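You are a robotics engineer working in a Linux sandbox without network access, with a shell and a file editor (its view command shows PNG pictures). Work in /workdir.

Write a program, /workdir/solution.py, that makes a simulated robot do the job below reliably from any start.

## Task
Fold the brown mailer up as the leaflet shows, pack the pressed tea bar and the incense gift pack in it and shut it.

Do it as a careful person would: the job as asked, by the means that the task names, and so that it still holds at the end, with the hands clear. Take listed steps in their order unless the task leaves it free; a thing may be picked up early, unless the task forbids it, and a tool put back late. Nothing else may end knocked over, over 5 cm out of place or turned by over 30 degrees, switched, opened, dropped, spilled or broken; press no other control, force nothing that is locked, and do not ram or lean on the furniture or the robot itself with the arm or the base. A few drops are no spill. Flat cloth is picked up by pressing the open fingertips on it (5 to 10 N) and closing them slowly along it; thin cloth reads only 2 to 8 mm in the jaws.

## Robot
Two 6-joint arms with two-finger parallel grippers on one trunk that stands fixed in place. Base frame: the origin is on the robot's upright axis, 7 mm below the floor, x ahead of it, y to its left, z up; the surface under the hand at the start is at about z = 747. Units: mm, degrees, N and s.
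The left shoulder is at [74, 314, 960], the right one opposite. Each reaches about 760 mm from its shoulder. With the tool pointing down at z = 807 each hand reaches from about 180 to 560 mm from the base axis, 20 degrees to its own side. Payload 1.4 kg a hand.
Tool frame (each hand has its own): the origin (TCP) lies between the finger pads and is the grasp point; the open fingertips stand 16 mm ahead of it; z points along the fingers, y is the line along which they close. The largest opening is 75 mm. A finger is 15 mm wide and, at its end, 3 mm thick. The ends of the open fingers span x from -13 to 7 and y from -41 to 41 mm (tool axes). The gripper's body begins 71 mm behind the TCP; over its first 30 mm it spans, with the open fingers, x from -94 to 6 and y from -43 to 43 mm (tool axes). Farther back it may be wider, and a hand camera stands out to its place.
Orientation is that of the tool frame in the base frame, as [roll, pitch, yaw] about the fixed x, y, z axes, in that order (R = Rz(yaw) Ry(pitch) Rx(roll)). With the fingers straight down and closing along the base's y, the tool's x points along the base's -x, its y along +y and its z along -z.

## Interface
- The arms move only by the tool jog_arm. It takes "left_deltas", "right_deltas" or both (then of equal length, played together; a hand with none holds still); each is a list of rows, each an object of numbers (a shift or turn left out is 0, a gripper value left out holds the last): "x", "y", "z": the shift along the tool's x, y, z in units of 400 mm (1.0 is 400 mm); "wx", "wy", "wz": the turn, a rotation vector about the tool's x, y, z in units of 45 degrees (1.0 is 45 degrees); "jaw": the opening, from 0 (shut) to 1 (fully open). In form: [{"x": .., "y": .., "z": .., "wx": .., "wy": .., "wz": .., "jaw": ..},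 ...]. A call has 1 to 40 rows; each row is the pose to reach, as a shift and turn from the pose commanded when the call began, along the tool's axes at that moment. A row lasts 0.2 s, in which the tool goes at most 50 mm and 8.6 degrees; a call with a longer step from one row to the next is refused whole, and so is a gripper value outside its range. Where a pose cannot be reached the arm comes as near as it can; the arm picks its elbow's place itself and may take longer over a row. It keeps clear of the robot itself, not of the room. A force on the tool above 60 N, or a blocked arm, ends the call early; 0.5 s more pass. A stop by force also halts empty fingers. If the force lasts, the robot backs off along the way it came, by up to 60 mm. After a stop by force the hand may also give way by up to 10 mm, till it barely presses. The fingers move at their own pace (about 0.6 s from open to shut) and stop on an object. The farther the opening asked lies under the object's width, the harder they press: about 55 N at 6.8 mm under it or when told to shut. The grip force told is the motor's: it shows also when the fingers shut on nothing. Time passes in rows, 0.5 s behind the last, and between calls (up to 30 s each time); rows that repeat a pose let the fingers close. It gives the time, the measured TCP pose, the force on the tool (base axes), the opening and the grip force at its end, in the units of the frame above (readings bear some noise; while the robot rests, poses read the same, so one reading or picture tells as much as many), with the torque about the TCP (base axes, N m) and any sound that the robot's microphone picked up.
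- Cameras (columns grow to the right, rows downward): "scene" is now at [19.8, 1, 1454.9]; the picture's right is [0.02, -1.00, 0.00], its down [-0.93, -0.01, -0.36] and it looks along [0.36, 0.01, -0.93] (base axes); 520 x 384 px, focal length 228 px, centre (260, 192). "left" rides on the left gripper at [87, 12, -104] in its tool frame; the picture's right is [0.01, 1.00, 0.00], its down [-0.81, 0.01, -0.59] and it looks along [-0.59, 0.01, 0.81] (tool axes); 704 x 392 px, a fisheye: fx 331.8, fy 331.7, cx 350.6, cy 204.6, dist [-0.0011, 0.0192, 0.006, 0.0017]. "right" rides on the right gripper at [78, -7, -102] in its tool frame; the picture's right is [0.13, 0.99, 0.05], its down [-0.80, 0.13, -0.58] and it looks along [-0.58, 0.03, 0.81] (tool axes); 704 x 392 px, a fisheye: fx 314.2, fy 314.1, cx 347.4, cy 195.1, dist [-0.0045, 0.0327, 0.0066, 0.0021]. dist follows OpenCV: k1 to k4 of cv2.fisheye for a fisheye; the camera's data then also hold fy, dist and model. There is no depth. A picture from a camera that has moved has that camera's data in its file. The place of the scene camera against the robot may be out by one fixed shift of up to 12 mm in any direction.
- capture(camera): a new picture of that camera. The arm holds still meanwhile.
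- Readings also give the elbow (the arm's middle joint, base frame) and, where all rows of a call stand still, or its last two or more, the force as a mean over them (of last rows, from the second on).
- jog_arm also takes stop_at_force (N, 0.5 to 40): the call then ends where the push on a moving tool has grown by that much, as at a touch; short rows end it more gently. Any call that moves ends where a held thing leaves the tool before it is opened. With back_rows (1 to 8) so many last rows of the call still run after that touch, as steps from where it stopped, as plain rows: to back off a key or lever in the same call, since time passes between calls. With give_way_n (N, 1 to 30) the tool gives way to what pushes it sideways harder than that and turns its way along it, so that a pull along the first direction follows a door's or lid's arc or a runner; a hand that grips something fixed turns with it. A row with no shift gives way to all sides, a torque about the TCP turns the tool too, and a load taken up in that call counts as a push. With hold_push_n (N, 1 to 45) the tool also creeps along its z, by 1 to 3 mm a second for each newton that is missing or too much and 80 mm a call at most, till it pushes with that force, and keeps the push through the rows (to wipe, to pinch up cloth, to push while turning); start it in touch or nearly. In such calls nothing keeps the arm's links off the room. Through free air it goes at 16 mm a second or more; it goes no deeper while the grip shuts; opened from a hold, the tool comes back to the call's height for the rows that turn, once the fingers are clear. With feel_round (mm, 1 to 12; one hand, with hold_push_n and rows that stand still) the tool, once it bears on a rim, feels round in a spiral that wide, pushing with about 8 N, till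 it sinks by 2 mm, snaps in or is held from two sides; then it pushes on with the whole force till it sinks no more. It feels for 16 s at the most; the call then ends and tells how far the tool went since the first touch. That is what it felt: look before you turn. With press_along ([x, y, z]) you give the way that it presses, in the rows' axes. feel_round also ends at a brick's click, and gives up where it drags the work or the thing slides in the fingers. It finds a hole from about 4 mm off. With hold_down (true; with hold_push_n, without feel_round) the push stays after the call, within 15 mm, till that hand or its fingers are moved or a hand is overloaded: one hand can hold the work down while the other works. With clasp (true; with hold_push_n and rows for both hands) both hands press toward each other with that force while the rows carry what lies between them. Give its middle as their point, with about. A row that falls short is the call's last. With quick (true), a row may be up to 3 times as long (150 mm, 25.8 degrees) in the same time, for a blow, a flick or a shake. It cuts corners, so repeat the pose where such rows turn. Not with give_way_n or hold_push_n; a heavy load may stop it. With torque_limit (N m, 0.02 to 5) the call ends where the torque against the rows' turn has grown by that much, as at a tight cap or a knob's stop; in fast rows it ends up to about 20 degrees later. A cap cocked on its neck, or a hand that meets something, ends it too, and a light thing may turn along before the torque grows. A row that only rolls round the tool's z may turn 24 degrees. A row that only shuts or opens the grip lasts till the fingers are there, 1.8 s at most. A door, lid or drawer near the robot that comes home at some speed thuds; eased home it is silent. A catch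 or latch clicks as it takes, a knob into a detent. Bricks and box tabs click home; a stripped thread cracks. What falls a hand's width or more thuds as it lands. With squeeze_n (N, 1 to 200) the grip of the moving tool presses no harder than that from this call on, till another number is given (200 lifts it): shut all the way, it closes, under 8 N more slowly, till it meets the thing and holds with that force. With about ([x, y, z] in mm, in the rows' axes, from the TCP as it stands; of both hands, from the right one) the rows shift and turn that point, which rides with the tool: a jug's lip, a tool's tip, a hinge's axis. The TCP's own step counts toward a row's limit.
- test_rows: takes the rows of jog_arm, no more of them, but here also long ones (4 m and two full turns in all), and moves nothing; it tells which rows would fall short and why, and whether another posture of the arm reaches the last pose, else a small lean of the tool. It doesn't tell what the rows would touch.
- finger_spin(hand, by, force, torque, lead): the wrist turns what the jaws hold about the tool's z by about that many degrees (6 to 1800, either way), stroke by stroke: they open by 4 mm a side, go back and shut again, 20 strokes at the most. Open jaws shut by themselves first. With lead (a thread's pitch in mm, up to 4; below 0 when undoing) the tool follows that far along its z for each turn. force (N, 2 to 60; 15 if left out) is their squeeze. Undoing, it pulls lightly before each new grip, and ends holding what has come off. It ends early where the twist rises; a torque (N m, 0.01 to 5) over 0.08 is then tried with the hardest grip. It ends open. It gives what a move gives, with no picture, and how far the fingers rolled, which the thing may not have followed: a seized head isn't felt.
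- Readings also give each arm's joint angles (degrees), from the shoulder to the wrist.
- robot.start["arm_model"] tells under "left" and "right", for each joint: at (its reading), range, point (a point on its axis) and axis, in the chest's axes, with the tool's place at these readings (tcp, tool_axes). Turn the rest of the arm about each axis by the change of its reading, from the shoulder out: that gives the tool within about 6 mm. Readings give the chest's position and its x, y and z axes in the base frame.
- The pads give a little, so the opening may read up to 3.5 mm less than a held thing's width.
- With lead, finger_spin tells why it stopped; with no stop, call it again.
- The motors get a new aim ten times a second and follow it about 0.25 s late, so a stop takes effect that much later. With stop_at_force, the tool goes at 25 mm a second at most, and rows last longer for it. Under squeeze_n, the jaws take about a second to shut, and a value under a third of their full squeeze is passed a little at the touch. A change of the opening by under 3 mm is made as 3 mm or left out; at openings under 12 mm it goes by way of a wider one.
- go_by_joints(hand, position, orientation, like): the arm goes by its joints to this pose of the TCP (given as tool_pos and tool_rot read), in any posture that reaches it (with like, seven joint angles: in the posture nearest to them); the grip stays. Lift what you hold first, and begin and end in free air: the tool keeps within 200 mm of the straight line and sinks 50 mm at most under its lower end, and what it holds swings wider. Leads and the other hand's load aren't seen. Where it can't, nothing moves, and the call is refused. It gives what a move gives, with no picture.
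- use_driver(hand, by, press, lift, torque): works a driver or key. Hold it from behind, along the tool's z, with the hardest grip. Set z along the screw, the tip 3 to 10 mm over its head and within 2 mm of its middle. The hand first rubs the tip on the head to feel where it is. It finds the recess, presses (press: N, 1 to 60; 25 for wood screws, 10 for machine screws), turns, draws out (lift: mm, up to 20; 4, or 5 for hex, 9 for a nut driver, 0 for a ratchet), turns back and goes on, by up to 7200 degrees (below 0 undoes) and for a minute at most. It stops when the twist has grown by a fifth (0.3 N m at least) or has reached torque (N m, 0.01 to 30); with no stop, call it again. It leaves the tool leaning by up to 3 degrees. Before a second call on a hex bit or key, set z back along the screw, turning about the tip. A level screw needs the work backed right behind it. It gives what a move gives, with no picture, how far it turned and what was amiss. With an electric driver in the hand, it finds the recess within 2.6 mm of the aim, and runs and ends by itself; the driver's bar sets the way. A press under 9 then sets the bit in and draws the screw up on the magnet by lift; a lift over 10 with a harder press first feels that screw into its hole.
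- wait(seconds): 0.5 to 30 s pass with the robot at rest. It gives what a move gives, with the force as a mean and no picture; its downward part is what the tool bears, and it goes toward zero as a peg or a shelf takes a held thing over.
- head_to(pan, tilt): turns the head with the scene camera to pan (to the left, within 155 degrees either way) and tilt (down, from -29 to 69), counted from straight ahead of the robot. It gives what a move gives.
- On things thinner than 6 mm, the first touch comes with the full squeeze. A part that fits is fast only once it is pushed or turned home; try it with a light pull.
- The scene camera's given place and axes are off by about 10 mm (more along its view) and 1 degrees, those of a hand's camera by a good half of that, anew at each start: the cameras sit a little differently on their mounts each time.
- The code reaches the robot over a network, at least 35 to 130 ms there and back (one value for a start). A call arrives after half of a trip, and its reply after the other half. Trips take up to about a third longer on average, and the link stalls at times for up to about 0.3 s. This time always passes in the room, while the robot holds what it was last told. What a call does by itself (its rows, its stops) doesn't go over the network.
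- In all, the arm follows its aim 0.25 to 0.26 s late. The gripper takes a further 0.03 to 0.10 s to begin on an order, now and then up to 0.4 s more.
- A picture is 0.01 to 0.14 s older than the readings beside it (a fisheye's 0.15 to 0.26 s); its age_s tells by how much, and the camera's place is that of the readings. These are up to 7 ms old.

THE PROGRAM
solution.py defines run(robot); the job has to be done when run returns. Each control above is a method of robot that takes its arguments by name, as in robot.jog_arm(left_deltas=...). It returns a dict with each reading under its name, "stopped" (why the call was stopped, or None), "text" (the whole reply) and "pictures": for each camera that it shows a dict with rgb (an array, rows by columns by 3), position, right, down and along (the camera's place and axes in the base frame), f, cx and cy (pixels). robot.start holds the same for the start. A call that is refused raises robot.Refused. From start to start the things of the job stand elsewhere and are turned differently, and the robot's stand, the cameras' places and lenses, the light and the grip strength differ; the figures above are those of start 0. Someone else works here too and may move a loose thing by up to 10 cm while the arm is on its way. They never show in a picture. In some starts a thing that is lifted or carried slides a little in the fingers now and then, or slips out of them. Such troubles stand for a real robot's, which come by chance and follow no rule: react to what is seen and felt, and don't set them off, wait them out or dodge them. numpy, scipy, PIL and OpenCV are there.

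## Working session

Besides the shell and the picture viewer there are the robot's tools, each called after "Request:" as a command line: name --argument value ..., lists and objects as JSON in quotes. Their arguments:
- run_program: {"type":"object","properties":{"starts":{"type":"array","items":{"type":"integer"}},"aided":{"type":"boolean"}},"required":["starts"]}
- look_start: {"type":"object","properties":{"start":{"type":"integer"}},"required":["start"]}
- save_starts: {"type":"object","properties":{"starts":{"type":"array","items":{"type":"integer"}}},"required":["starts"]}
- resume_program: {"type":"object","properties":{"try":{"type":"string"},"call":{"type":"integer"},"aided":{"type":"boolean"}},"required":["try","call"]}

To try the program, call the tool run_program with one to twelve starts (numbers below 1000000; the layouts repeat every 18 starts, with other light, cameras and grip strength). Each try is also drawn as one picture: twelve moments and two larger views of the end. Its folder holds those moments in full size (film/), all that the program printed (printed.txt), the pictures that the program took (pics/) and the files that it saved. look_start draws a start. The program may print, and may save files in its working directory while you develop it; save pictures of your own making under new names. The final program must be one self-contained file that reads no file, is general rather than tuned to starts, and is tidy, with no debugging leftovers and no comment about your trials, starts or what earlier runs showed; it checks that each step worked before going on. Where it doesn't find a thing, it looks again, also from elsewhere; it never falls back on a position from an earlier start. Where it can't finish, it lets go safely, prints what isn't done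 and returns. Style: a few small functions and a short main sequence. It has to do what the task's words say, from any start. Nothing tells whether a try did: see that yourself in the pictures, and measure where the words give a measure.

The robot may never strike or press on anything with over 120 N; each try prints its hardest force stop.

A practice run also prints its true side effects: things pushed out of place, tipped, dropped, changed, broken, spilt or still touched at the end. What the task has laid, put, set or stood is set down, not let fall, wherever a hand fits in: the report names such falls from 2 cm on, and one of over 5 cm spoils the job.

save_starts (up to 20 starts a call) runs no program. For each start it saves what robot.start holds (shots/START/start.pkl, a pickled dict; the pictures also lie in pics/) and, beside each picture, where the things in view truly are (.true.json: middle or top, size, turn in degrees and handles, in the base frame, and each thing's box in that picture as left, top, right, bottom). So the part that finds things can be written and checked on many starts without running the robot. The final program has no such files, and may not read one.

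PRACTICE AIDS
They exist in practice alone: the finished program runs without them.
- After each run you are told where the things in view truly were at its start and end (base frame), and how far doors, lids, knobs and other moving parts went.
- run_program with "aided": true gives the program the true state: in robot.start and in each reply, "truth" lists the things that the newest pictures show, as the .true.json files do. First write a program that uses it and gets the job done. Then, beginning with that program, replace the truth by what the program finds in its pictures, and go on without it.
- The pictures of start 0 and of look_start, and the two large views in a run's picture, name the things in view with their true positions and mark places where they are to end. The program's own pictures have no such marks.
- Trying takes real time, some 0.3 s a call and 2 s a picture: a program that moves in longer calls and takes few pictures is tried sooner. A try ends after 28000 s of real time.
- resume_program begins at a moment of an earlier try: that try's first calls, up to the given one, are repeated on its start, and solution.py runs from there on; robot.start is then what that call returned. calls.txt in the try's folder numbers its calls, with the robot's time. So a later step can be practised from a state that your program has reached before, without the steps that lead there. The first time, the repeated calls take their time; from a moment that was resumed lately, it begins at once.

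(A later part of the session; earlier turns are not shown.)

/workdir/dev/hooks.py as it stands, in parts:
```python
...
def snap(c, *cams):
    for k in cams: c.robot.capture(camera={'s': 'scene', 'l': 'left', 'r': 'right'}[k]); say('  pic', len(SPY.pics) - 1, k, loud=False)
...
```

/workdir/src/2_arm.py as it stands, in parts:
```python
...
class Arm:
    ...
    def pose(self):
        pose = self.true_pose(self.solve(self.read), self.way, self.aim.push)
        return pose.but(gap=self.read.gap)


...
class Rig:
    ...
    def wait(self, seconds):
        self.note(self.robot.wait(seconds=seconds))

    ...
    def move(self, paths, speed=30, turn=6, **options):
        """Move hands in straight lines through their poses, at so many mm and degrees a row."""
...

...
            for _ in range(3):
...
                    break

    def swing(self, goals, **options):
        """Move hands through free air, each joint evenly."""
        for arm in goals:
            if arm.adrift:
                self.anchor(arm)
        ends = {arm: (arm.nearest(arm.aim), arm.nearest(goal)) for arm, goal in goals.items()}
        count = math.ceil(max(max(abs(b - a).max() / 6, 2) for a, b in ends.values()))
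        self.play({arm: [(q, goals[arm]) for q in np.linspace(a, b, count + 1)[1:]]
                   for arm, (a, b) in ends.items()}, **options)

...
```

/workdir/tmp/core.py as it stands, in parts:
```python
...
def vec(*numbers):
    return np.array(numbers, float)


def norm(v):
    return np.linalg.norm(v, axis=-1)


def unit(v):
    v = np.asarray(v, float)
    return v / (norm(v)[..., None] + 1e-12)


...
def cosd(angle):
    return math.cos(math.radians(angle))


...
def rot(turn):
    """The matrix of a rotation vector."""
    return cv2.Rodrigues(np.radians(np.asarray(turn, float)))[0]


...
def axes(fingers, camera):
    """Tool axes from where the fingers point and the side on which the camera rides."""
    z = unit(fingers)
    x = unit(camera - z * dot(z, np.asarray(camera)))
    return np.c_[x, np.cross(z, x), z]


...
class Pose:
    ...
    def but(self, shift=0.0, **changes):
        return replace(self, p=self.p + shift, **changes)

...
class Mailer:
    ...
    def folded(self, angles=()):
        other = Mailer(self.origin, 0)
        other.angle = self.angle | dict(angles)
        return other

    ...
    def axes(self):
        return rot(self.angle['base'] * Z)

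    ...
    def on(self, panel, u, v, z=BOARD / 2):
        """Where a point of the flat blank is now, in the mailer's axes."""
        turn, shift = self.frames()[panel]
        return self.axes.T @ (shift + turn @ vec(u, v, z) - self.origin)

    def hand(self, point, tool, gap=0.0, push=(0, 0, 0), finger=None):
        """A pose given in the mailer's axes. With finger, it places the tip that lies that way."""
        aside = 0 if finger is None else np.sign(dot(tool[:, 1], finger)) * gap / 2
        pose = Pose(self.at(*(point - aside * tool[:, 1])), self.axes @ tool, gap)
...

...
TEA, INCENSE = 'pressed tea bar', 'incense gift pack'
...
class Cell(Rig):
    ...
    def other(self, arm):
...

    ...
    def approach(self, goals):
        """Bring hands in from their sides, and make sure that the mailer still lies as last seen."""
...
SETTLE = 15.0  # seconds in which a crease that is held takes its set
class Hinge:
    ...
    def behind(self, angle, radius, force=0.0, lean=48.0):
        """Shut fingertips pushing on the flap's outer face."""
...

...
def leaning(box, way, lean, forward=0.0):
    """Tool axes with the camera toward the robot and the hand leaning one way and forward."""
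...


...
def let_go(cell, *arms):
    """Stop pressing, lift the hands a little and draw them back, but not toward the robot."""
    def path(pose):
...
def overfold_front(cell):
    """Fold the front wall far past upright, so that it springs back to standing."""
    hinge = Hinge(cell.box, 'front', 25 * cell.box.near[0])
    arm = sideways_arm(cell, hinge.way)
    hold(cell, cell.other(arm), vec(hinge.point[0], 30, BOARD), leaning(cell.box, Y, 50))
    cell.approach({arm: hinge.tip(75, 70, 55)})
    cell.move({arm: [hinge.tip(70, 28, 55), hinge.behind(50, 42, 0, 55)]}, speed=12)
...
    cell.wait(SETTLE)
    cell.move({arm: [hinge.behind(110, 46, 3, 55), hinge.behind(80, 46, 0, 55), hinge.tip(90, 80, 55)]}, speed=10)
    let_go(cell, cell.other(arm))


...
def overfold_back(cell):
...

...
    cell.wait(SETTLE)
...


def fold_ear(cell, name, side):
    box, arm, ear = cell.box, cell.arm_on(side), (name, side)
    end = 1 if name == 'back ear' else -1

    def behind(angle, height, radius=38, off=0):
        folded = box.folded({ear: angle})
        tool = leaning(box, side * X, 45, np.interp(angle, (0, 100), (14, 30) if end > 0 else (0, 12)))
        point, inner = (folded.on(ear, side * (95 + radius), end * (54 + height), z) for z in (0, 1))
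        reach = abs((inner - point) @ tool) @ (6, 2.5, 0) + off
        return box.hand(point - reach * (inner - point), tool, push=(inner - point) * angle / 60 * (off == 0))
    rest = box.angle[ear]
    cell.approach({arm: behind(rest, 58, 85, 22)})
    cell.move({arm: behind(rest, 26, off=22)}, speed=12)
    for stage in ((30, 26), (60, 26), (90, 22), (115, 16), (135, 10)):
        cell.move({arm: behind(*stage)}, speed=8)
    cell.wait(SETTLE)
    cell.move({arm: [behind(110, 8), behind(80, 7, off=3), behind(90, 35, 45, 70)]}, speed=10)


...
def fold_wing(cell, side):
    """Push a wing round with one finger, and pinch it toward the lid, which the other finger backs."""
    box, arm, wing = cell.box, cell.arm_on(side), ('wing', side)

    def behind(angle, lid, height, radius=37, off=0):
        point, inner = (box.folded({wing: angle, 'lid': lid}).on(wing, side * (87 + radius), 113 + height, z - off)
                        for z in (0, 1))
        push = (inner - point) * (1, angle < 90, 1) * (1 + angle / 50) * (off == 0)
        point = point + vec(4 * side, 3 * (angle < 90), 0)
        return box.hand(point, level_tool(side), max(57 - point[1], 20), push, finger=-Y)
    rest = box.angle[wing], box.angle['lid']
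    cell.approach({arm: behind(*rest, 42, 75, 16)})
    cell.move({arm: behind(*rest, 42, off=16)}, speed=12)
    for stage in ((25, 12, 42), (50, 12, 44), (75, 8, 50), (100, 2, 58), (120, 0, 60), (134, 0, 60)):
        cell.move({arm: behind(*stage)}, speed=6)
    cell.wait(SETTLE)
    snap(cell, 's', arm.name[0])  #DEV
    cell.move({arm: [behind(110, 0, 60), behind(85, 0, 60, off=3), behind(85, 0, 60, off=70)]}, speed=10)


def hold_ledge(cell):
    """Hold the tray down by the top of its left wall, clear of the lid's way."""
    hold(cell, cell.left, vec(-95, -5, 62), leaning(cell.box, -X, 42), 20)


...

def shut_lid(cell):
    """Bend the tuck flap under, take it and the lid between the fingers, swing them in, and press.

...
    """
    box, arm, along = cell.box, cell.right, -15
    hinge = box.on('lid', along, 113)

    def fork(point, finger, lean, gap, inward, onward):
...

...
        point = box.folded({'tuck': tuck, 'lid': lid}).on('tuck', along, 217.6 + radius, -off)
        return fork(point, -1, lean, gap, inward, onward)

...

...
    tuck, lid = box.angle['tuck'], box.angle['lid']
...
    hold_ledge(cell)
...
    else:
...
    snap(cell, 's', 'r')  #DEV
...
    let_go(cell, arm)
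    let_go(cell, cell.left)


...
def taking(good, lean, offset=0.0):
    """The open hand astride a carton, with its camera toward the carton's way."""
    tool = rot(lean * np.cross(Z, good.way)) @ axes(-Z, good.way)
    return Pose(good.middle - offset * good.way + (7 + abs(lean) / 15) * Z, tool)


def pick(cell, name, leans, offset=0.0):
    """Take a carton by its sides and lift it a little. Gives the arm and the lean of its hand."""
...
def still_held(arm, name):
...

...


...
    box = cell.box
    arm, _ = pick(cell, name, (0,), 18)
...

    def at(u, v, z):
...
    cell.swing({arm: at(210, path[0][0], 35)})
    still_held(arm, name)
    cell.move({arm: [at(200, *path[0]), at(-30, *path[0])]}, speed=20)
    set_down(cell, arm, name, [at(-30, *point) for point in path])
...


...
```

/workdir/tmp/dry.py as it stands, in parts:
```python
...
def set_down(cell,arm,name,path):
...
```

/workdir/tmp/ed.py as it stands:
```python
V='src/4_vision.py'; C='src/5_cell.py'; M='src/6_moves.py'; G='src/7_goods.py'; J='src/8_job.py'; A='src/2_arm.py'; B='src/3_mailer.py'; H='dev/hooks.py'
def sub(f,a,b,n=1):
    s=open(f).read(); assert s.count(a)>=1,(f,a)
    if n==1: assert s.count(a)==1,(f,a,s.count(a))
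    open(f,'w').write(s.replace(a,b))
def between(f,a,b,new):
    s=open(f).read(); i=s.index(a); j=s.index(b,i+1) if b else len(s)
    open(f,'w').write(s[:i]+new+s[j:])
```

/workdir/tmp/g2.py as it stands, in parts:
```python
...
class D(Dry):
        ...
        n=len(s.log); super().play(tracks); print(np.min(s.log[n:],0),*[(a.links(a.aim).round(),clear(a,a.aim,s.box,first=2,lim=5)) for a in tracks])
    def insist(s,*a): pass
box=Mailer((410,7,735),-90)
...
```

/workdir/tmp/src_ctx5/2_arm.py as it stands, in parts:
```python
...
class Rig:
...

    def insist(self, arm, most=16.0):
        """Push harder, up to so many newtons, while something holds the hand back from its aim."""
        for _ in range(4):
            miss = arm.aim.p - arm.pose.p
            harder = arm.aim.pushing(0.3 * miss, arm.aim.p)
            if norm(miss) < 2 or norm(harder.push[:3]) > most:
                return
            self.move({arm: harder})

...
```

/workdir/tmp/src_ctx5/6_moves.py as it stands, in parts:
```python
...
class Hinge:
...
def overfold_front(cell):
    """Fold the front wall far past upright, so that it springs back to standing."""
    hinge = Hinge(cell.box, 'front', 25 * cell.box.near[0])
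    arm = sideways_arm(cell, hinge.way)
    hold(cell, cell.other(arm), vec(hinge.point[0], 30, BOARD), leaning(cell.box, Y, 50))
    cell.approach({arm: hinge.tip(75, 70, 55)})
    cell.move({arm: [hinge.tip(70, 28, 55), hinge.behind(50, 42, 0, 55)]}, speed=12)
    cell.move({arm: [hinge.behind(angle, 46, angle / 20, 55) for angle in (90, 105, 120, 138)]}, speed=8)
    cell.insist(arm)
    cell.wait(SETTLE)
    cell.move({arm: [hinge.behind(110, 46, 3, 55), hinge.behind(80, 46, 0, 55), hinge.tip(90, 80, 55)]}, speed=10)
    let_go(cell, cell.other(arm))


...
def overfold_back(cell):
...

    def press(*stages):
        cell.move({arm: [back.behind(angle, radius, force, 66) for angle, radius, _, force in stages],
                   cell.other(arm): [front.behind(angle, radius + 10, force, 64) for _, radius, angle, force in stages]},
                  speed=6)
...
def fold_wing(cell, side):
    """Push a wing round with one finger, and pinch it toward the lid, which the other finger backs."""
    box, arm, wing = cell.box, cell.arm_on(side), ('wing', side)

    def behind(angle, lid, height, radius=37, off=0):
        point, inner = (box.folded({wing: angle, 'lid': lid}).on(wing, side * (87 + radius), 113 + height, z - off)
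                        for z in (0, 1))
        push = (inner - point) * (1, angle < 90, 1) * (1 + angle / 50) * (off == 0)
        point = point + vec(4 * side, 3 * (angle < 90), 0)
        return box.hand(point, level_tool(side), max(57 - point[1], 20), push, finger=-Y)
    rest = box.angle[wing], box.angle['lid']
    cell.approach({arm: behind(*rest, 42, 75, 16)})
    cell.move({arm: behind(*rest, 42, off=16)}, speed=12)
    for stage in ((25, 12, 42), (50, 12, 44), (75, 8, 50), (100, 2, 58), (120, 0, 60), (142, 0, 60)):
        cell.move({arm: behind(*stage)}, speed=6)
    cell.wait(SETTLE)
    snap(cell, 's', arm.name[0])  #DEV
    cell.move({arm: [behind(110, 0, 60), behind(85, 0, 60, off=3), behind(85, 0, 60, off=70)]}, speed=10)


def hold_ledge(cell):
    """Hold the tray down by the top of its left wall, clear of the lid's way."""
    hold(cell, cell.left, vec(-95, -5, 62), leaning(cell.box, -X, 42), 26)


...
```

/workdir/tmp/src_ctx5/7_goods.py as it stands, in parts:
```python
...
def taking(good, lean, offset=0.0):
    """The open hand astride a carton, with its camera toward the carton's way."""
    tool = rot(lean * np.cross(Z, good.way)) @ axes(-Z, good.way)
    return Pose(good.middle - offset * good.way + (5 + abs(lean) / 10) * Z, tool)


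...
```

```bash
cd /workdir; grep -c "def follow" src/2_arm.py; python3 - <<'E'
import sys; sys.path.insert(0,'tmp')
from ed import *
between(A,"    def insist(","    def swing",'''    def follow(self, stages, **options):
        """Move hands through stages of {arm: pose}, aiming past each by as much as they fall short."""
        leads = dict.fromkeys(self.arms, 0.0)
        for stage in stages:
            for _ in range(3):
                self.move({arm: pose.but(leads[arm]) for arm, pose in stage.items()}, **options)
                misses = {arm: pose.p - arm.pose.p for arm, pose in stage.items()}
                leads |= {arm: (leads[arm] + 0.7 * miss).clip(-18, 18) for arm, miss in misses.items()}
                if norm(list(misses.values())).max() < 3.5:
                    break

''')
sub(M,'''    cell.move({arm: [hinge.behind(angle, 46, angle / 20, 55) for angle in (90, 105, 120, 138)]}, speed=8)
    cell.insist(arm)
''','''    cell.follow([{arm: hinge.behind(angle, 46, angle / 22, 55)} for angle in (90, 115, 138)], speed=8)
''')
between(M,"    def press(*stages):","def fold_ear",'''    def pressing(back_angle, radius, front_angle, force):
        return {arm: back.behind(back_angle, radius, force, 66),
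                cell.other(arm): front.behind(front_angle, radius + 6, force, 64)}
    for stage in ((60, 44, 80, 0), (78, 40, 100, 2.5), (90, 37, 114, 4.5)):
        cell.move(pressing(*stage), speed=6)
    cell.follow([pressing(*stage) for stage in ((105, 36, 125, 6), (120, 36, 133, 7), (136, 36, 138, 8))], speed=6)
    cell.wait(SETTLE)
    for stage in ((110, 35, 110, 4), (80, 34, 80, 0), (45, 47, 45, 0)):
        cell.move(pressing(*stage), speed=8)


''')
sub(M,"(120, 0, 60), (142, 0, 60)):","(120, 0, 60), (134, 0, 60)):")
sub(M,"leaning(cell.box, -X, 42), 26)","leaning(cell.box, -X, 42), 20)")
between(M,"def shut_lid(",None,'''def shut_lid(cell):
    """Bend the tuck flap under, take it and the lid between the fingers, swing them in, and press.

    The flap is bent no farther than it must be to pass the front wall: its spring keeps the lid shut.
    """
    box, arm, along = cell.box, cell.right, -15
    hinge = box.on('lid', along, 113)

    def fork(point, finger, lean, gap, inward, onward):
        radial, tool = unit(hinge - point), rot(lean * X) @ rot(22 * Y) @ axes(-Z, X)
        return {arm: box.hand(point - 2 * tool[:, 2], tool, gap,
                              inward * radial + onward * np.cross(radial, X), finger * Y)}

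    def on_tuck(tuck, lid, lean, gap, inward=0.0, onward=0.0, radius=36, off=0.0):
        point = box.folded({'tuck': tuck, 'lid': lid}).on('tuck', along, 217.6 + radius, -off)
        return fork(point, -1, lean, gap, inward, onward)

    def on_both(tuck, lid):
        lean = max(lid - 35, upright)
        return on_tuck(tuck, lid, lean, 37.5 / cosd(lid - lean), 4.3, 2.4)

    def on_lid(lid, lean, gap, onward):
        return fork(box.folded({'lid': lid}).on('lid', along, 183, 0), 1, lean, gap, 0, onward)
    tuck, lid = box.angle['tuck'], box.angle['lid']
    upright, swing = max(lid - 22, 0), []
    hold_ledge(cell)
    if lid < 66:
        above = on_tuck(tuck, lid, 10 + upright, 50, radius=38, off=30)
        cell.approach({arm: above[arm].but(box.axes @ vec(0, -50, 10))})
        for stage in (above, on_tuck(tuck, lid, 8 + upright, 50, radius=40)):
            cell.move(stage, speed=12)
        cell.move(on_tuck(75, upright + 12, upright + 4, 50, 2.5, 0.5, 35), speed=5)
        cell.move(on_tuck(95, upright + 15, upright, 50, 4.5, 0.6, 32), speed=5)
        swing = [on_both(108, angle) for angle in np.linspace(upright + 18, 50, 4)] + [on_both(113, 56), on_both(113, 67)]
    else:
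        cell.approach({arm: on_lid(lid, 20, 50, 0)[arm].but(50 * Z)})
    cell.follow(swing + [on_lid(74, 20, 50, 3), on_lid(82, 0, 56, 3)], speed=5, turn=3)
    snap(cell, 's', 'r')  #DEV
    cell.move(on_lid(90, -5, 56, 13), speed=5, turn=3)
    cell.wait(2 * SETTLE)
    let_go(cell, arm)
    let_go(cell, cell.left)
''')
sub(G,"(5 + abs(lean) / 10) * Z","(7 + abs(lean) / 15) * Z")
between(G,"def lay_in(",None,'''def over_tray(box, arm, u, v, z, forward):
    """A hand from its own side, with its fingers closing from front to back; u counts toward that side."""
    return box.hand(vec(-arm.side * u, v, z), rot(forward * X) @ axes(-Z, -arm.side * X))


def lay_in(cell, name):
    """Lay a carton along the tray: the tea against the back wall, the incense in front of it."""
    box = cell.box
    arm, _ = pick(cell, name, (0,), 18)
    width = arm.read.gap
    forward, path = ((12, ((-8, 98), (0, 50), (34 - width / 2, 12))) if name == TEA else
                     (-4, ((-24, 90), (-24, 60), (-3.5 - width / 2, 9))))

    def at(u, v, z):
        return over_tray(box, arm, u, v, z, forward)
    cell.swing({arm: at(210, path[0][0], 35)})
    still_held(arm, name)
    cell.move({arm: [at(200, *path[0]), at(-30, *path[0])]}, speed=20)
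    set_down(cell, arm, name, [at(-30, *point) for point in path])
    if name == TEA:
        shift = ((16 - width, 80), (22 - width, 11), (51 - width, 11), (16 - width, 85))
        cell.move({arm: [at(-12, *point) for point in shift]}, speed=8)
    cell.move({arm: arm.aim.but(box.axes @ vec(-200 * arm.side, -20, 20))})
''')
E
sed -i 's/    def insist(s,\*a): pass/    def follow(s,stages,**k):\n        for st in stages: s.move(st,**k)/; s/n not in(.play.,/n not in("follow","play",/' tmp/dry.py
./mk full; python3 tmp/dry.py "[0,6,17]" 2>&1 | cut -c1-250 | grep -v places
```

```text
0
LAYOUT 0
    shove right [190. -51.   0.] [0. 1. 0.] 65 5.480910425844348
    pry left [ 75.  -54.    1.5] [-1.  0.  0.] 4.652231172852851
    push left [-30.  -54.    1.5] [-1.  0.  0.] 8
Traceback (most recent call last):
  File "/workdir/tmp/dry.py", line 89, in <module>
    for k in eval(sys.argv[1]): job(k)
                                ~~~^^^
  File "/workdir/tmp/dry.py", line 82, in job
    for n,f in STEPS[:STOP]: f(c)
                             ~^^^
  File "/workdir/tmp/core.py", line 1800, in <lambda>
    (f'pack the {TEA}', lambda cell: pack(cell, TEA)),
                                     ~~~~^^^^^^^^^^^
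  File "/workdir/tmp/core.py", line 1772, in pack
    lay_in(cell, name, path, forward)
    ~~~~~~^^^^^^^^^^^^^^^^^^^^^^^^^^^
TypeError: lay_in() takes 2 positional arguments but 4 were given
```

```bash
cd /workdir && wc -l src/* && cat src/8_job.py
```

```text
  100 src/1_math.py
  237 src/2_arm.py
  149 src/3_mailer.py
  353 src/4_vision.py
  222 src/5_cell.py
  478 src/6_moves.py
  108 src/7_goods.py
  170 src/8_job.py
 1817 total


# ---------------------------------------------------------------- the job

TRIES = 4


def get_ready(cell):
    """Find the blank, calibrate on it, and choose where to turn it and where to work on it."""
    cell.note(cell.robot.head_to(pan=0, tilt=HEAD_TILT))
    cell.park()
    cell.find_blank()
    cell.survey(FIRST_LOOKS + MORE_LOOKS)
    table = cell.table = Table(cell.view(), cell.box)
    central, off_beam = (-abs(GROUND[..., 1]), -24), (2 * GROUND[..., 0], 2 * 384)
    for_wrists = cv2.erode(table.to_leaflet, np.ones((300 // CELL, 1))), 200
    cell.turning_place = table.place_near((385, 0), central, (table.to_edge, 125), (table.to_leaflet, RADIUS + 20))
    cell.work_place = table.place_near((396, 0), central, (table.to_edge, 85), off_beam, for_wrists) + (MIDDLE[1], 0)
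    say('places', cell.turning_place, cell.work_place)  #DEV


def make_room(cell):
    """Move the cartons aside if they lie where the blank or the hands will pass."""
    box, sideways = cell.box, cell.box.placed(cell.turning_place, 180 * round(cell.box.angle['base'] / 180))
    busy = footprint(*way_to(box, cell.turning_place, cell.turning_place, sideways.angle['base']),
                     *way_to(sideways, cell.turning_place, cell.work_place, AWAY))
    for name, other in ((TEA, INCENSE), (INCENSE, TEA)):
        for _ in range(TRIES):
            good = see_good(cell, name)
            easy = max(room(cell, arm, taking(replace(good, way=way), 0, 18).but(up * Z) )
                       for arm in cell.arms for way in (good.way, -good.way) for up in (0,)) > 12
            say('good', name, good, easy, sample(busy, (good.middle[:2] - GROUND[0, 0]) / CELL))  #DEV
            if easy and sample(busy, (good.middle[:2] - GROUND[0, 0]) / CELL) > 110:
                break
            with cell.mishaps():
                move_aside(cell, name, (busy, 135), (norm(GROUND - see_good(cell, other).middle[:2]), 150))
        else:
            raise Trouble(f'the {name} cannot be moved aside')
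    cell.park()
    cell.look()


def fold(cell, move, expected, yaw=None, slack=12):
    """Make a move until the creases are seen to stand about as expected."""
    for attempt in range(TRIES):
        if yaw is not None:
            carry(cell, yaw)
        with cell.mishaps():
            move(cell)
        cell.look(expected)
        if all(cell.box.angle[name] > angle - slack - 3 * attempt for name, angle in expected.items()):
            return
    raise Trouble('the card does not stay folded')


def fold_front_and_back(cell):
    def reach_and_raise(cell):
        for _ in range(TRIES):
            if max(option[0] for option in front_options(cell, cell.box)) > 4:
                break
            shove(cell)
            cell.look()
        raise_front(cell)
    sideways = 180 * round(cell.box.angle['base'] / 180)
    fold(cell, reach_and_raise, {'front': 62}, slack=16)
    mark(cell, 'front')  #DEV
    fold(cell, overfold_front, {'front': 82}, sideways)
    mark(cell, 'side')  #DEV
    fold(cell, raise_back, {'back': 60}, sideways, slack=16)
    fold(cell, overfold_back, {'front': 86, 'back': 79}, sideways, slack=7)
    mark(cell, 'back')  #DEV


def fold_ears(cell):
    def move(cell):
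        hold(cell, cell.arm_on(-side), vec(-35 * side, -24, BOARD), leaning(cell.box, -side * X, 20, 12))
        for name in ('back ear', 'front ear'):
            if cell.box.angle[name, side] < 76:
                fold_ear(cell, name, side)
        let_go(cell, cell.arm_on(-side))
    for side in (1, -1):
        fold(cell, move, {('back ear', side): 86, ('front ear', side): 86}, AWAY)
    mark(cell, 'ears')  #DEV


def close_side(cell, side, first):
    """Raise a side flap, roll it in and press it home, while the other hand holds the other side."""
    box, arm, holder = cell.box, cell.arm_on(side), cell.arm_on(-side)
    if box.on(('inner', side), side * 221, 0)[2] < 15 and box.angle['outer', side] < 20:
        get_under(cell, side)
    else:
        cell.approach({arm: Hinge(box, ('outer', side), -10, forward=15).tip(150, 12, 48)})
    (press_ears if first else press_home)(cell, -side)
    cell.glance(arm, {'front': 87, 'back': 84})
    if box.angle['outer', side] < 82:
        raise_side(cell, side)
    if first:
        cell.move({holder: holder.aim.but(-Z, gap=26)}, speed=2)
    if box.angle['outer', side] < 82:
        roll_side(cell, side)
        sink_tabs(cell, side)
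    press_home(cell, side)
    let_go(cell, arm, holder)


def close_sides(cell):
    for side in (1, -1):
        for _ in range(TRIES):
            carry(cell, AWAY)
            clicks = cell.clicks
            with cell.mishaps():
                close_side(cell, side, side == 1)
            cell.look(dict.fromkeys([('outer', side), ('top', side), ('inner', side), 'front', 'back'], 90))
            if cell.clicks > clicks and cell.box.angle['outer', side] > 82:
                break
        else:
            raise Trouble('the tabs of a side wall do not go into their slots')
        mark(cell, 'side%d' % side)  #DEV


def pack(cell, name):
    path, forward = {TEA: (((-2, 98), (24, 17)), 18), INCENSE: (((-24, 90), (-24, 60), (-18, 11)), -4)}[name]
    for _ in range(TRIES):
        with cell.mishaps():
            lay_in(cell, name, path, forward)
        cell.look()
        place = (see_good(cell, name).middle - cell.box.origin) @ cell.box.axes
        say('packed at', place)  #DEV
        if abs(place[0]) < 60 and abs(place[1]) < 45:
            mark(cell, name[:3])  #DEV
            return
    raise Trouble(f'the {name} is not in the mailer')


def fold_wings_and_tuck(cell):
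    def wing(cell):
        press_home(cell, -side)
        fold_wing(cell, side)
        let_go(cell, cell.arm_on(-side))
    for side in (1, -1):
        fold(cell, wing, {('wing', side): 85}, AWAY)
    mark(cell, 'wings')  #DEV
    fold(cell, fold_tuck, {'tuck': 54}, AWAY, slack=20)
    mark(cell, 'tuck')  #DEV


STEPS = (
    ('find the blank', get_ready),
    ('make room for it', make_room),
    ('fold up the front and back walls', fold_front_and_back),
    ('fold in the ears', fold_ears),
    ('roll the side walls over them', close_sides),
    (f'pack the {TEA}', lambda cell: pack(cell, TEA)),
    (f'pack the {INCENSE}', lambda cell: pack(cell, INCENSE)),
    ('fold the wings and the tuck flap', fold_wings_and_tuck),
    ('shut the lid', lambda cell: fold(cell, shut_lid, {'lid': 91, 'tuck': 88}, AWAY, slack=6)),
)


def run(robot):
    cell = Cell(robot)
    for done, (_, step) in enumerate(STEPS):
        try:
            step(cell)
        except (Trouble, robot.Refused) as trouble:
            print(f'Stopped: {trouble}. Not done:', '; '.join(name for name, _ in STEPS[done:]))
            cell.back_off()
            break
    with cell.mishaps():
        cell.park()
```

```bash
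cd /workdir && cat src/1_math.py src/2_arm.py
```

```text
"""Fold a roll-end mailer from its flat blank, pack two small cartons in it and shut it.

Millimetres, degrees and newtons throughout. The mailer's own axes are u (to its right),
v (toward its lid) and z (up from the table), from the middle of its base.
"""
import itertools
import math
import re
from contextlib import contextmanager
from dataclasses import dataclass, field, replace

import cv2
import numpy as np
from scipy.optimize import least_squares
from scipy.spatial.transform import Rotation

# ---------------------------------------------------------------- geometry

X, Y, Z = np.eye(3)


class Trouble(Exception):
    """A step cannot be done, or did not work."""


def vec(*numbers):
    return np.array(numbers, float)


def norm(v):
    return np.linalg.norm(v, axis=-1)


def unit(v):
    v = np.asarray(v, float)
    return v / (norm(v)[..., None] + 1e-12)


def dot(a, b):
    return (a * b).sum(-1)


def sind(angle):
    return math.sin(math.radians(angle))


def cosd(angle):
    return math.cos(math.radians(angle))


def atan2d(y, x):
    return math.degrees(math.atan2(y, x))


def wrap(angle, period=360):
    return (angle + period / 2) % period - period / 2


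def rot(turn):
    """The matrix of a rotation vector."""
    return cv2.Rodrigues(np.radians(np.asarray(turn, float)))[0]


def turn_of(matrix):
    return Rotation.from_matrix(matrix).as_rotvec(degrees=True)


def axes(fingers, camera):
    """Tool axes from where the fingers point and the side on which the camera rides."""
    z = unit(fingers)
    x = unit(camera - z * dot(z, np.asarray(camera)))
    return np.c_[x, np.cross(z, x), z]


@dataclass(frozen=True)
class Pose:
    """A hand: the point between its fingertips, its axes, its opening, and the force
    and torque (N m, about that point) with which it pushes."""
    p: np.ndarray
    R: np.ndarray
    gap: float = 75.0
    push: np.ndarray = field(default_factory=lambda: np.zeros(6))

    def but(self, shift=0.0, **changes):
        return replace(self, p=self.p + shift, **changes)

    def pushing(self, force, point):
        return self.but(push=self.push + np.r_[force, np.cross(point - self.p, force) / 1000])

    def toward(self, other, share):
        return Pose(self.p + share * (other.p - self.p),
                    self.R @ rot(share * turn_of(self.R.T @ other.R)),
                    self.gap + share * (other.gap - self.gap),
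                    self.push + share * (other.push - self.push))

    def steps_to(self, other, shift, turn):
        return math.ceil(max(norm(other.p - self.p) / shift,
                             norm(turn_of(self.R.T @ other.R)) / turn, 1))


# ---------------------------------------------------------------- arms

TIP = 16.0
DOWN = axes(-Z, -X)
LIMITS = vec((-148, -88, 16, -88, 2, -118), (173, 118, 175, 88, 178, 118))
MOTOR_GIVE = np.degrees(1 / vec(80, 80, 80, 10, 10, 10))  # degrees per N m, shown by the readings
LINK_GIVE = vec(0, 0, 0, 0.8, 0.8, 0.8)  # degrees per N m, not shown by them
FRICTION = vec(0.25, 0.78, 0.6, 0.45, 0.47, 0.42)  # how far a motor trails its command
PLAY = vec(0.2, 0, 0, 0, 0, 0)  # how far a link trails its motor
# Likely sizes of an arm's errors: its joint zeros, and the shift and tilt of its shoulder.
ARM_DOUBT = vec(0.6, 0.6, 0.6, 2.5, 2.5, 2.5, 8, 4, 0.5, 0.6, 0.6)


class Arm:
    """One arm: its kinematics, its calibration and what it was last told."""

    def __init__(self, name, side):
        self.name, self.side = name, side
        self.shoulder = vec(60, 300 * side, 960)
        self.errors = np.zeros(len(ARM_DOUBT))
        self.way = np.zeros(6)
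        self.mount = self.aim = self.command = self.read = None
        self.adrift = False

    def chain(self, q):
        """The joints' places and axes, and the tool's place and axes."""
        side = self.side
        swing = rot(-side * q[0] * Z)
        across = swing[:, 1]
        upper = self.shoulder + 20 * swing[:, 0]
        elbow = upper + swing @ rot(q[1] * Y) @ vec(0, 0, 264)
        wrist = elbow + swing @ rot((q[1] + q[2] - 90) * Y) @ vec(245, 0, 60)
        pitch = swing @ rot((q[1] + q[2] + q[3] - 180) * Y)
        hand = wrist - 74 * pitch[:, 2]
        tool = pitch @ rot(side * (q[4] - 90) * X) @ rot(side * q[5] * Z) @ DOWN
        places = vec(self.shoulder, upper, elbow, wrist, hand, hand)
        spindles = vec(-side * Z, across, across, across, side * pitch[:, 0], -side * tool[:, 2])
        return places, spindles, hand + tool @ vec(44, 0, 166.3 + TIP), tool

    def nominal(self, q):
        return Pose(*self.chain(q)[2:])

    def solve(self, pose):
        """The nominal joint angles of a pose; out of reach, they lie outside the limits."""
        hand = pose.p - pose.R @ vec(44, 0, 166.3 + TIP) - self.shoulder
        swing = atan2d(hand[1], hand[0])
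        rest = Rotation.from_matrix(rot(-swing * Z) @ pose.R @ DOWN.T)
        pitch, lean, roll = rest.as_euler('YXZ', degrees=True)
        out, up = norm(hand[:2]) - 20 + 74 * sind(pitch), hand[2] + 74 * cosd(pitch)
        upper, fore = 264.0, 252.24
        stretch = (out ** 2 + up ** 2 - upper ** 2 - fore ** 2) / (2 * upper * fore)
        bend = math.degrees(math.acos(min(stretch, 1)))
        lift = atan2d(out, up) - atan2d(fore * sind(bend), upper + fore * cosd(bend))
        elbow = bend + 13.76 - 300 * max(stretch - 1, 0)
        return vec(-self.side * swing, lift, elbow, pitch + 180 - lift - elbow,
                   90 + self.side * lean, self.side * roll)

    def torques(self, q, push):
        """The joints' torques from the hand's weight, and those needed for a push."""
        places, spindles, tip, tool = self.chain(q)

        def of(point, force):
            return dot(spindles, np.cross(point - places, force)) / 1000
        weight = of(tip + tool @ vec(-35, 0, -111), -8.8 * Z) + of(places[4], -7.0 * Z)
        return weight, of(tip, push[:3]) + spindles @ push[3:]

    def true_pose(self, q, way, push=np.zeros(6), errors=None):
        """Where the hand really is at these motor readings."""
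        errors = self.errors if errors is None else errors
        weight, load = self.torques(q, push)
        pose = self.nominal(q + errors[:6] + LINK_GIVE * (weight - load) - PLAY * way)
        tilt = rot(vec(*errors[9:], 0))
        return Pose(self.shoulder + errors[6:9] + tilt @ (pose.p - self.shoulder), tilt @ pose.R)

    def links(self, pose):
        """The angles at which the links bring the hand really to a pose."""
        tilt = rot(vec(*self.errors[9:], 0)).T
        place = self.shoulder + tilt @ (pose.p - self.shoulder - self.errors[6:9])
        return self.solve(Pose(place, tilt @ pose.R)) - self.errors[:6]

    def nearest(self, pose):
        """The same, but a pose that is too far away is drawn in at its height."""
        inward = unit((self.shoulder - pose.p) * (1, 1, 0))
        for by in range(0, 200, 3):
            q = self.links(pose.but(by * inward))
            if q[2] > 27 and q[3] < 87:
                break
        return q

    def margin(self, *poses):
        """How many degrees the poses leave to the nearest joint limit, or to a stretched elbow."""
        q = np.array([self.links(pose) for pose in poses])
        return min((q - LIMITS[0]).min(), (LIMITS[1] - q).min(), q[:, 2].min() - 35)

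    def motors(self, q, way, push):
        """The motors' commands with which the links come to rest at q, pushing so."""
        weight, load = self.torques(q, push)
        return q + LINK_GIVE * (load - weight) + MOTOR_GIVE * load + (FRICTION + PLAY) * way

    def order(self, q, way, aim):
        """The same as a pose to command."""
        q = self.motors(q, way, aim.push)
        if abs(q - q.clip(*LIMITS)).max() > 8:
            raise Trouble(f'the {self.name} hand cannot reach {aim.p.round()}')
        return self.nominal(q.clip(*LIMITS)).but(gap=aim.gap)

    @property
    def pose(self):
        pose = self.true_pose(self.solve(self.read), self.way, self.aim.push)
        return pose.but(gap=self.read.gap)


def rows_for(start, orders):
    """The rows of jog_arm that lead from a commanded pose through further ones."""
    rows = []
    for order in orders:
        shift = start.R.T @ (order.p - start.p - TIP * (order.R - start.R)[:, 2])
        numbers = [*shift / 400, *turn_of(start.R.T @ order.R) / 45, np.clip(order.gap / 75, 0, 1)]
        rows.append(dict(zip(('x', 'y', 'z', 'wx', 'wy', 'wz', 'jaw'), map(float, numbers))))
    return rows


class Rig:
    """Both arms, moved along paths of true poses."""

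    def __init__(self, robot):
        self.robot, self.clicks = robot, 0
        self.left, self.right = self.arms = Arm('left', 1), Arm('right', -1)
        self.note(robot.wait(seconds=0.5))
        for arm in self.arms:
            arm.command = arm.aim = arm.read

    def note(self, reply):
        self.reply = reply
        self.clicks += reply['text'].count('click')
        for arm in self.arms:
            tool = Rotation.from_euler('xyz', reply[arm.name + '_tool_rot'], degrees=True).as_matrix()
            arm.read = Pose(reply[arm.name + '_tool_pos'] + TIP * tool[:, 2], tool,
                            reply[arm.name + '_finger_gap'])

    def wait(self, seconds):
        self.note(self.robot.wait(seconds=seconds))

    def send(self, rows, **options):
        """Command rows of {arm: pose}. Card that gives way in the jaws ends a call and slackens
        both arms; they are then brought back to their commands and go on."""
        while rows:
            fine, last = [], {arm: arm.command for arm in self.arms}
            for row in rows:
                parts = max(last[arm].steps_to(pose, 46, 8.4) for arm, pose in row.items())
                fine += [last | {arm: last[arm].toward(pose, (k + 1) / parts) for arm, pose in row.items()}
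                         for k in range(parts)]
                last = last | row
            moving, done = list(rows[0]), min(len(fine), 40)
            self.note(self.robot.jog_arm(**options, **{
                arm.name + '_deltas': rows_for(arm.command, [row[arm] for row in fine[:done]]) for arm in moving}))
            short = re.search(r'short by [1-9]', self.reply['text'])
            why = self.reply['stopped'] or ('a hand fell short' if short else '')
            for arm in self.arms:
                arm.command = arm.read.but(gap=fine[done - 1][arm].gap) if why else fine[done - 1][arm]
                arm.adrift |= bool(why)
            if 'left the tool' in why:
                row = re.search(r'row (\d+)', self.reply['text'])
                moving, done = self.arms, (int(row[1]) if row else done) - 1
            elif why:
                for arm in self.arms:
                    arm.aim = arm.pose.but(gap=arm.command.gap)
                raise Trouble(why)
            rows = [{arm: row[arm] for arm in moving} for row in fine[done:]]

    def play(self, tracks, rest=0, **options):
        """Play tracks of (link angles, aim), one pair a row."""
        orders = {arm: [] for arm in tracks}
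        for arm, track in tracks.items():
            before = arm.nearest(arm.aim)
            for q, aim in track + track[-1:] * rest:
                arm.way, before = np.clip(arm.way + (q - before) / 0.1, -1, 1), q
                orders[arm].append(arm.order(q, arm.way, aim))
        self.send([dict(zip(orders, row)) for row in zip(*orders.values())], **options)
        for arm, track in tracks.items():
            arm.aim = track[-1][1]

    def move(self, paths, speed=30, turn=6, **options):
        """Move hands in straight lines through their poses, at so many mm and degrees a row."""
        paths = {arm: path if isinstance(path, list) else [path] for arm, path in paths.items()}
        tracks, at = {arm: [] for arm in paths}, {arm: arm.aim for arm in paths}
        for leg in range(max(map(len, paths.values()))):
            goals = {arm: path[min(leg, len(path) - 1)] for arm, path in paths.items()}
            count = max(max(at[arm].steps_to(goal, speed, turn),
                            math.ceil(norm(goal.push - at[arm].push) / 6),
                            math.ceil(abs(goal.gap - at[arm].gap) / min(2 * speed, 25)))
                        for arm, goal in goals.items())
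            for arm, goal in goals.items():
                aims = [at[arm].toward(goal, (k + 1) / count) for k in range(count)]
                tracks[arm] += [(arm.nearest(aim), aim) for aim in aims]
            at = goals
        self.play(tracks, **options)

    def grip(self, arm, gap, squeeze=200.0):
        """Open or shut the jaws where the hand is."""
        self.play({arm: [(arm.nearest(arm.aim), arm.aim.but(gap=gap))]}, rest=4, squeeze_n=squeeze)

    def follow(self, stages, **options):
        """Move hands through stages of {arm: pose}, aiming past each by as much as they fall short."""
        leads = dict.fromkeys(self.arms, 0.0)
        for stage in stages:
            for _ in range(3):
                self.move({arm: pose.but(leads[arm]) for arm, pose in stage.items()}, **options)
                misses = {arm: pose.p - arm.pose.p for arm, pose in stage.items()}
                leads |= {arm: (leads[arm] + 0.7 * miss).clip(-18, 18) for arm, miss in misses.items()}
                if norm(list(misses.values())).max() < 3.5:
                    break

    def swing(self, goals, **options):
        """Move hands through free air, each joint evenly."""
        for arm in goals:
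            if arm.adrift:
                self.anchor(arm)
        ends = {arm: (arm.nearest(arm.aim), arm.nearest(goal)) for arm, goal in goals.items()}
        count = math.ceil(max(max(abs(b - a).max() / 6, 2) for a, b in ends.values()))
        self.play({arm: [(q, goals[arm]) for q in np.linspace(a, b, count + 1)[1:]]
                   for arm, (a, b) in ends.items()}, **options)

    def anchor(self, arm):
        """After a move that was cut short, give the arm a known command again."""
        pose = arm.nominal(arm.solve(arm.read).clip(LIMITS[0] + 3, LIMITS[1] - 3))
        try:
            self.note(self.robot.go_by_joints(
                hand=arm.name, position=(pose.p - TIP * pose.R[:, 2]).tolist(),
                orientation=Rotation.from_matrix(pose.R).as_euler('xyz', degrees=True).tolist(),
                like=self.reply[arm.name + '_joint angles']))
        except self.robot.Refused:
            return
        arm.command, arm.adrift = pose.but(gap=arm.aim.gap), False
        arm.aim = arm.pose.but(gap=arm.aim.gap)
```

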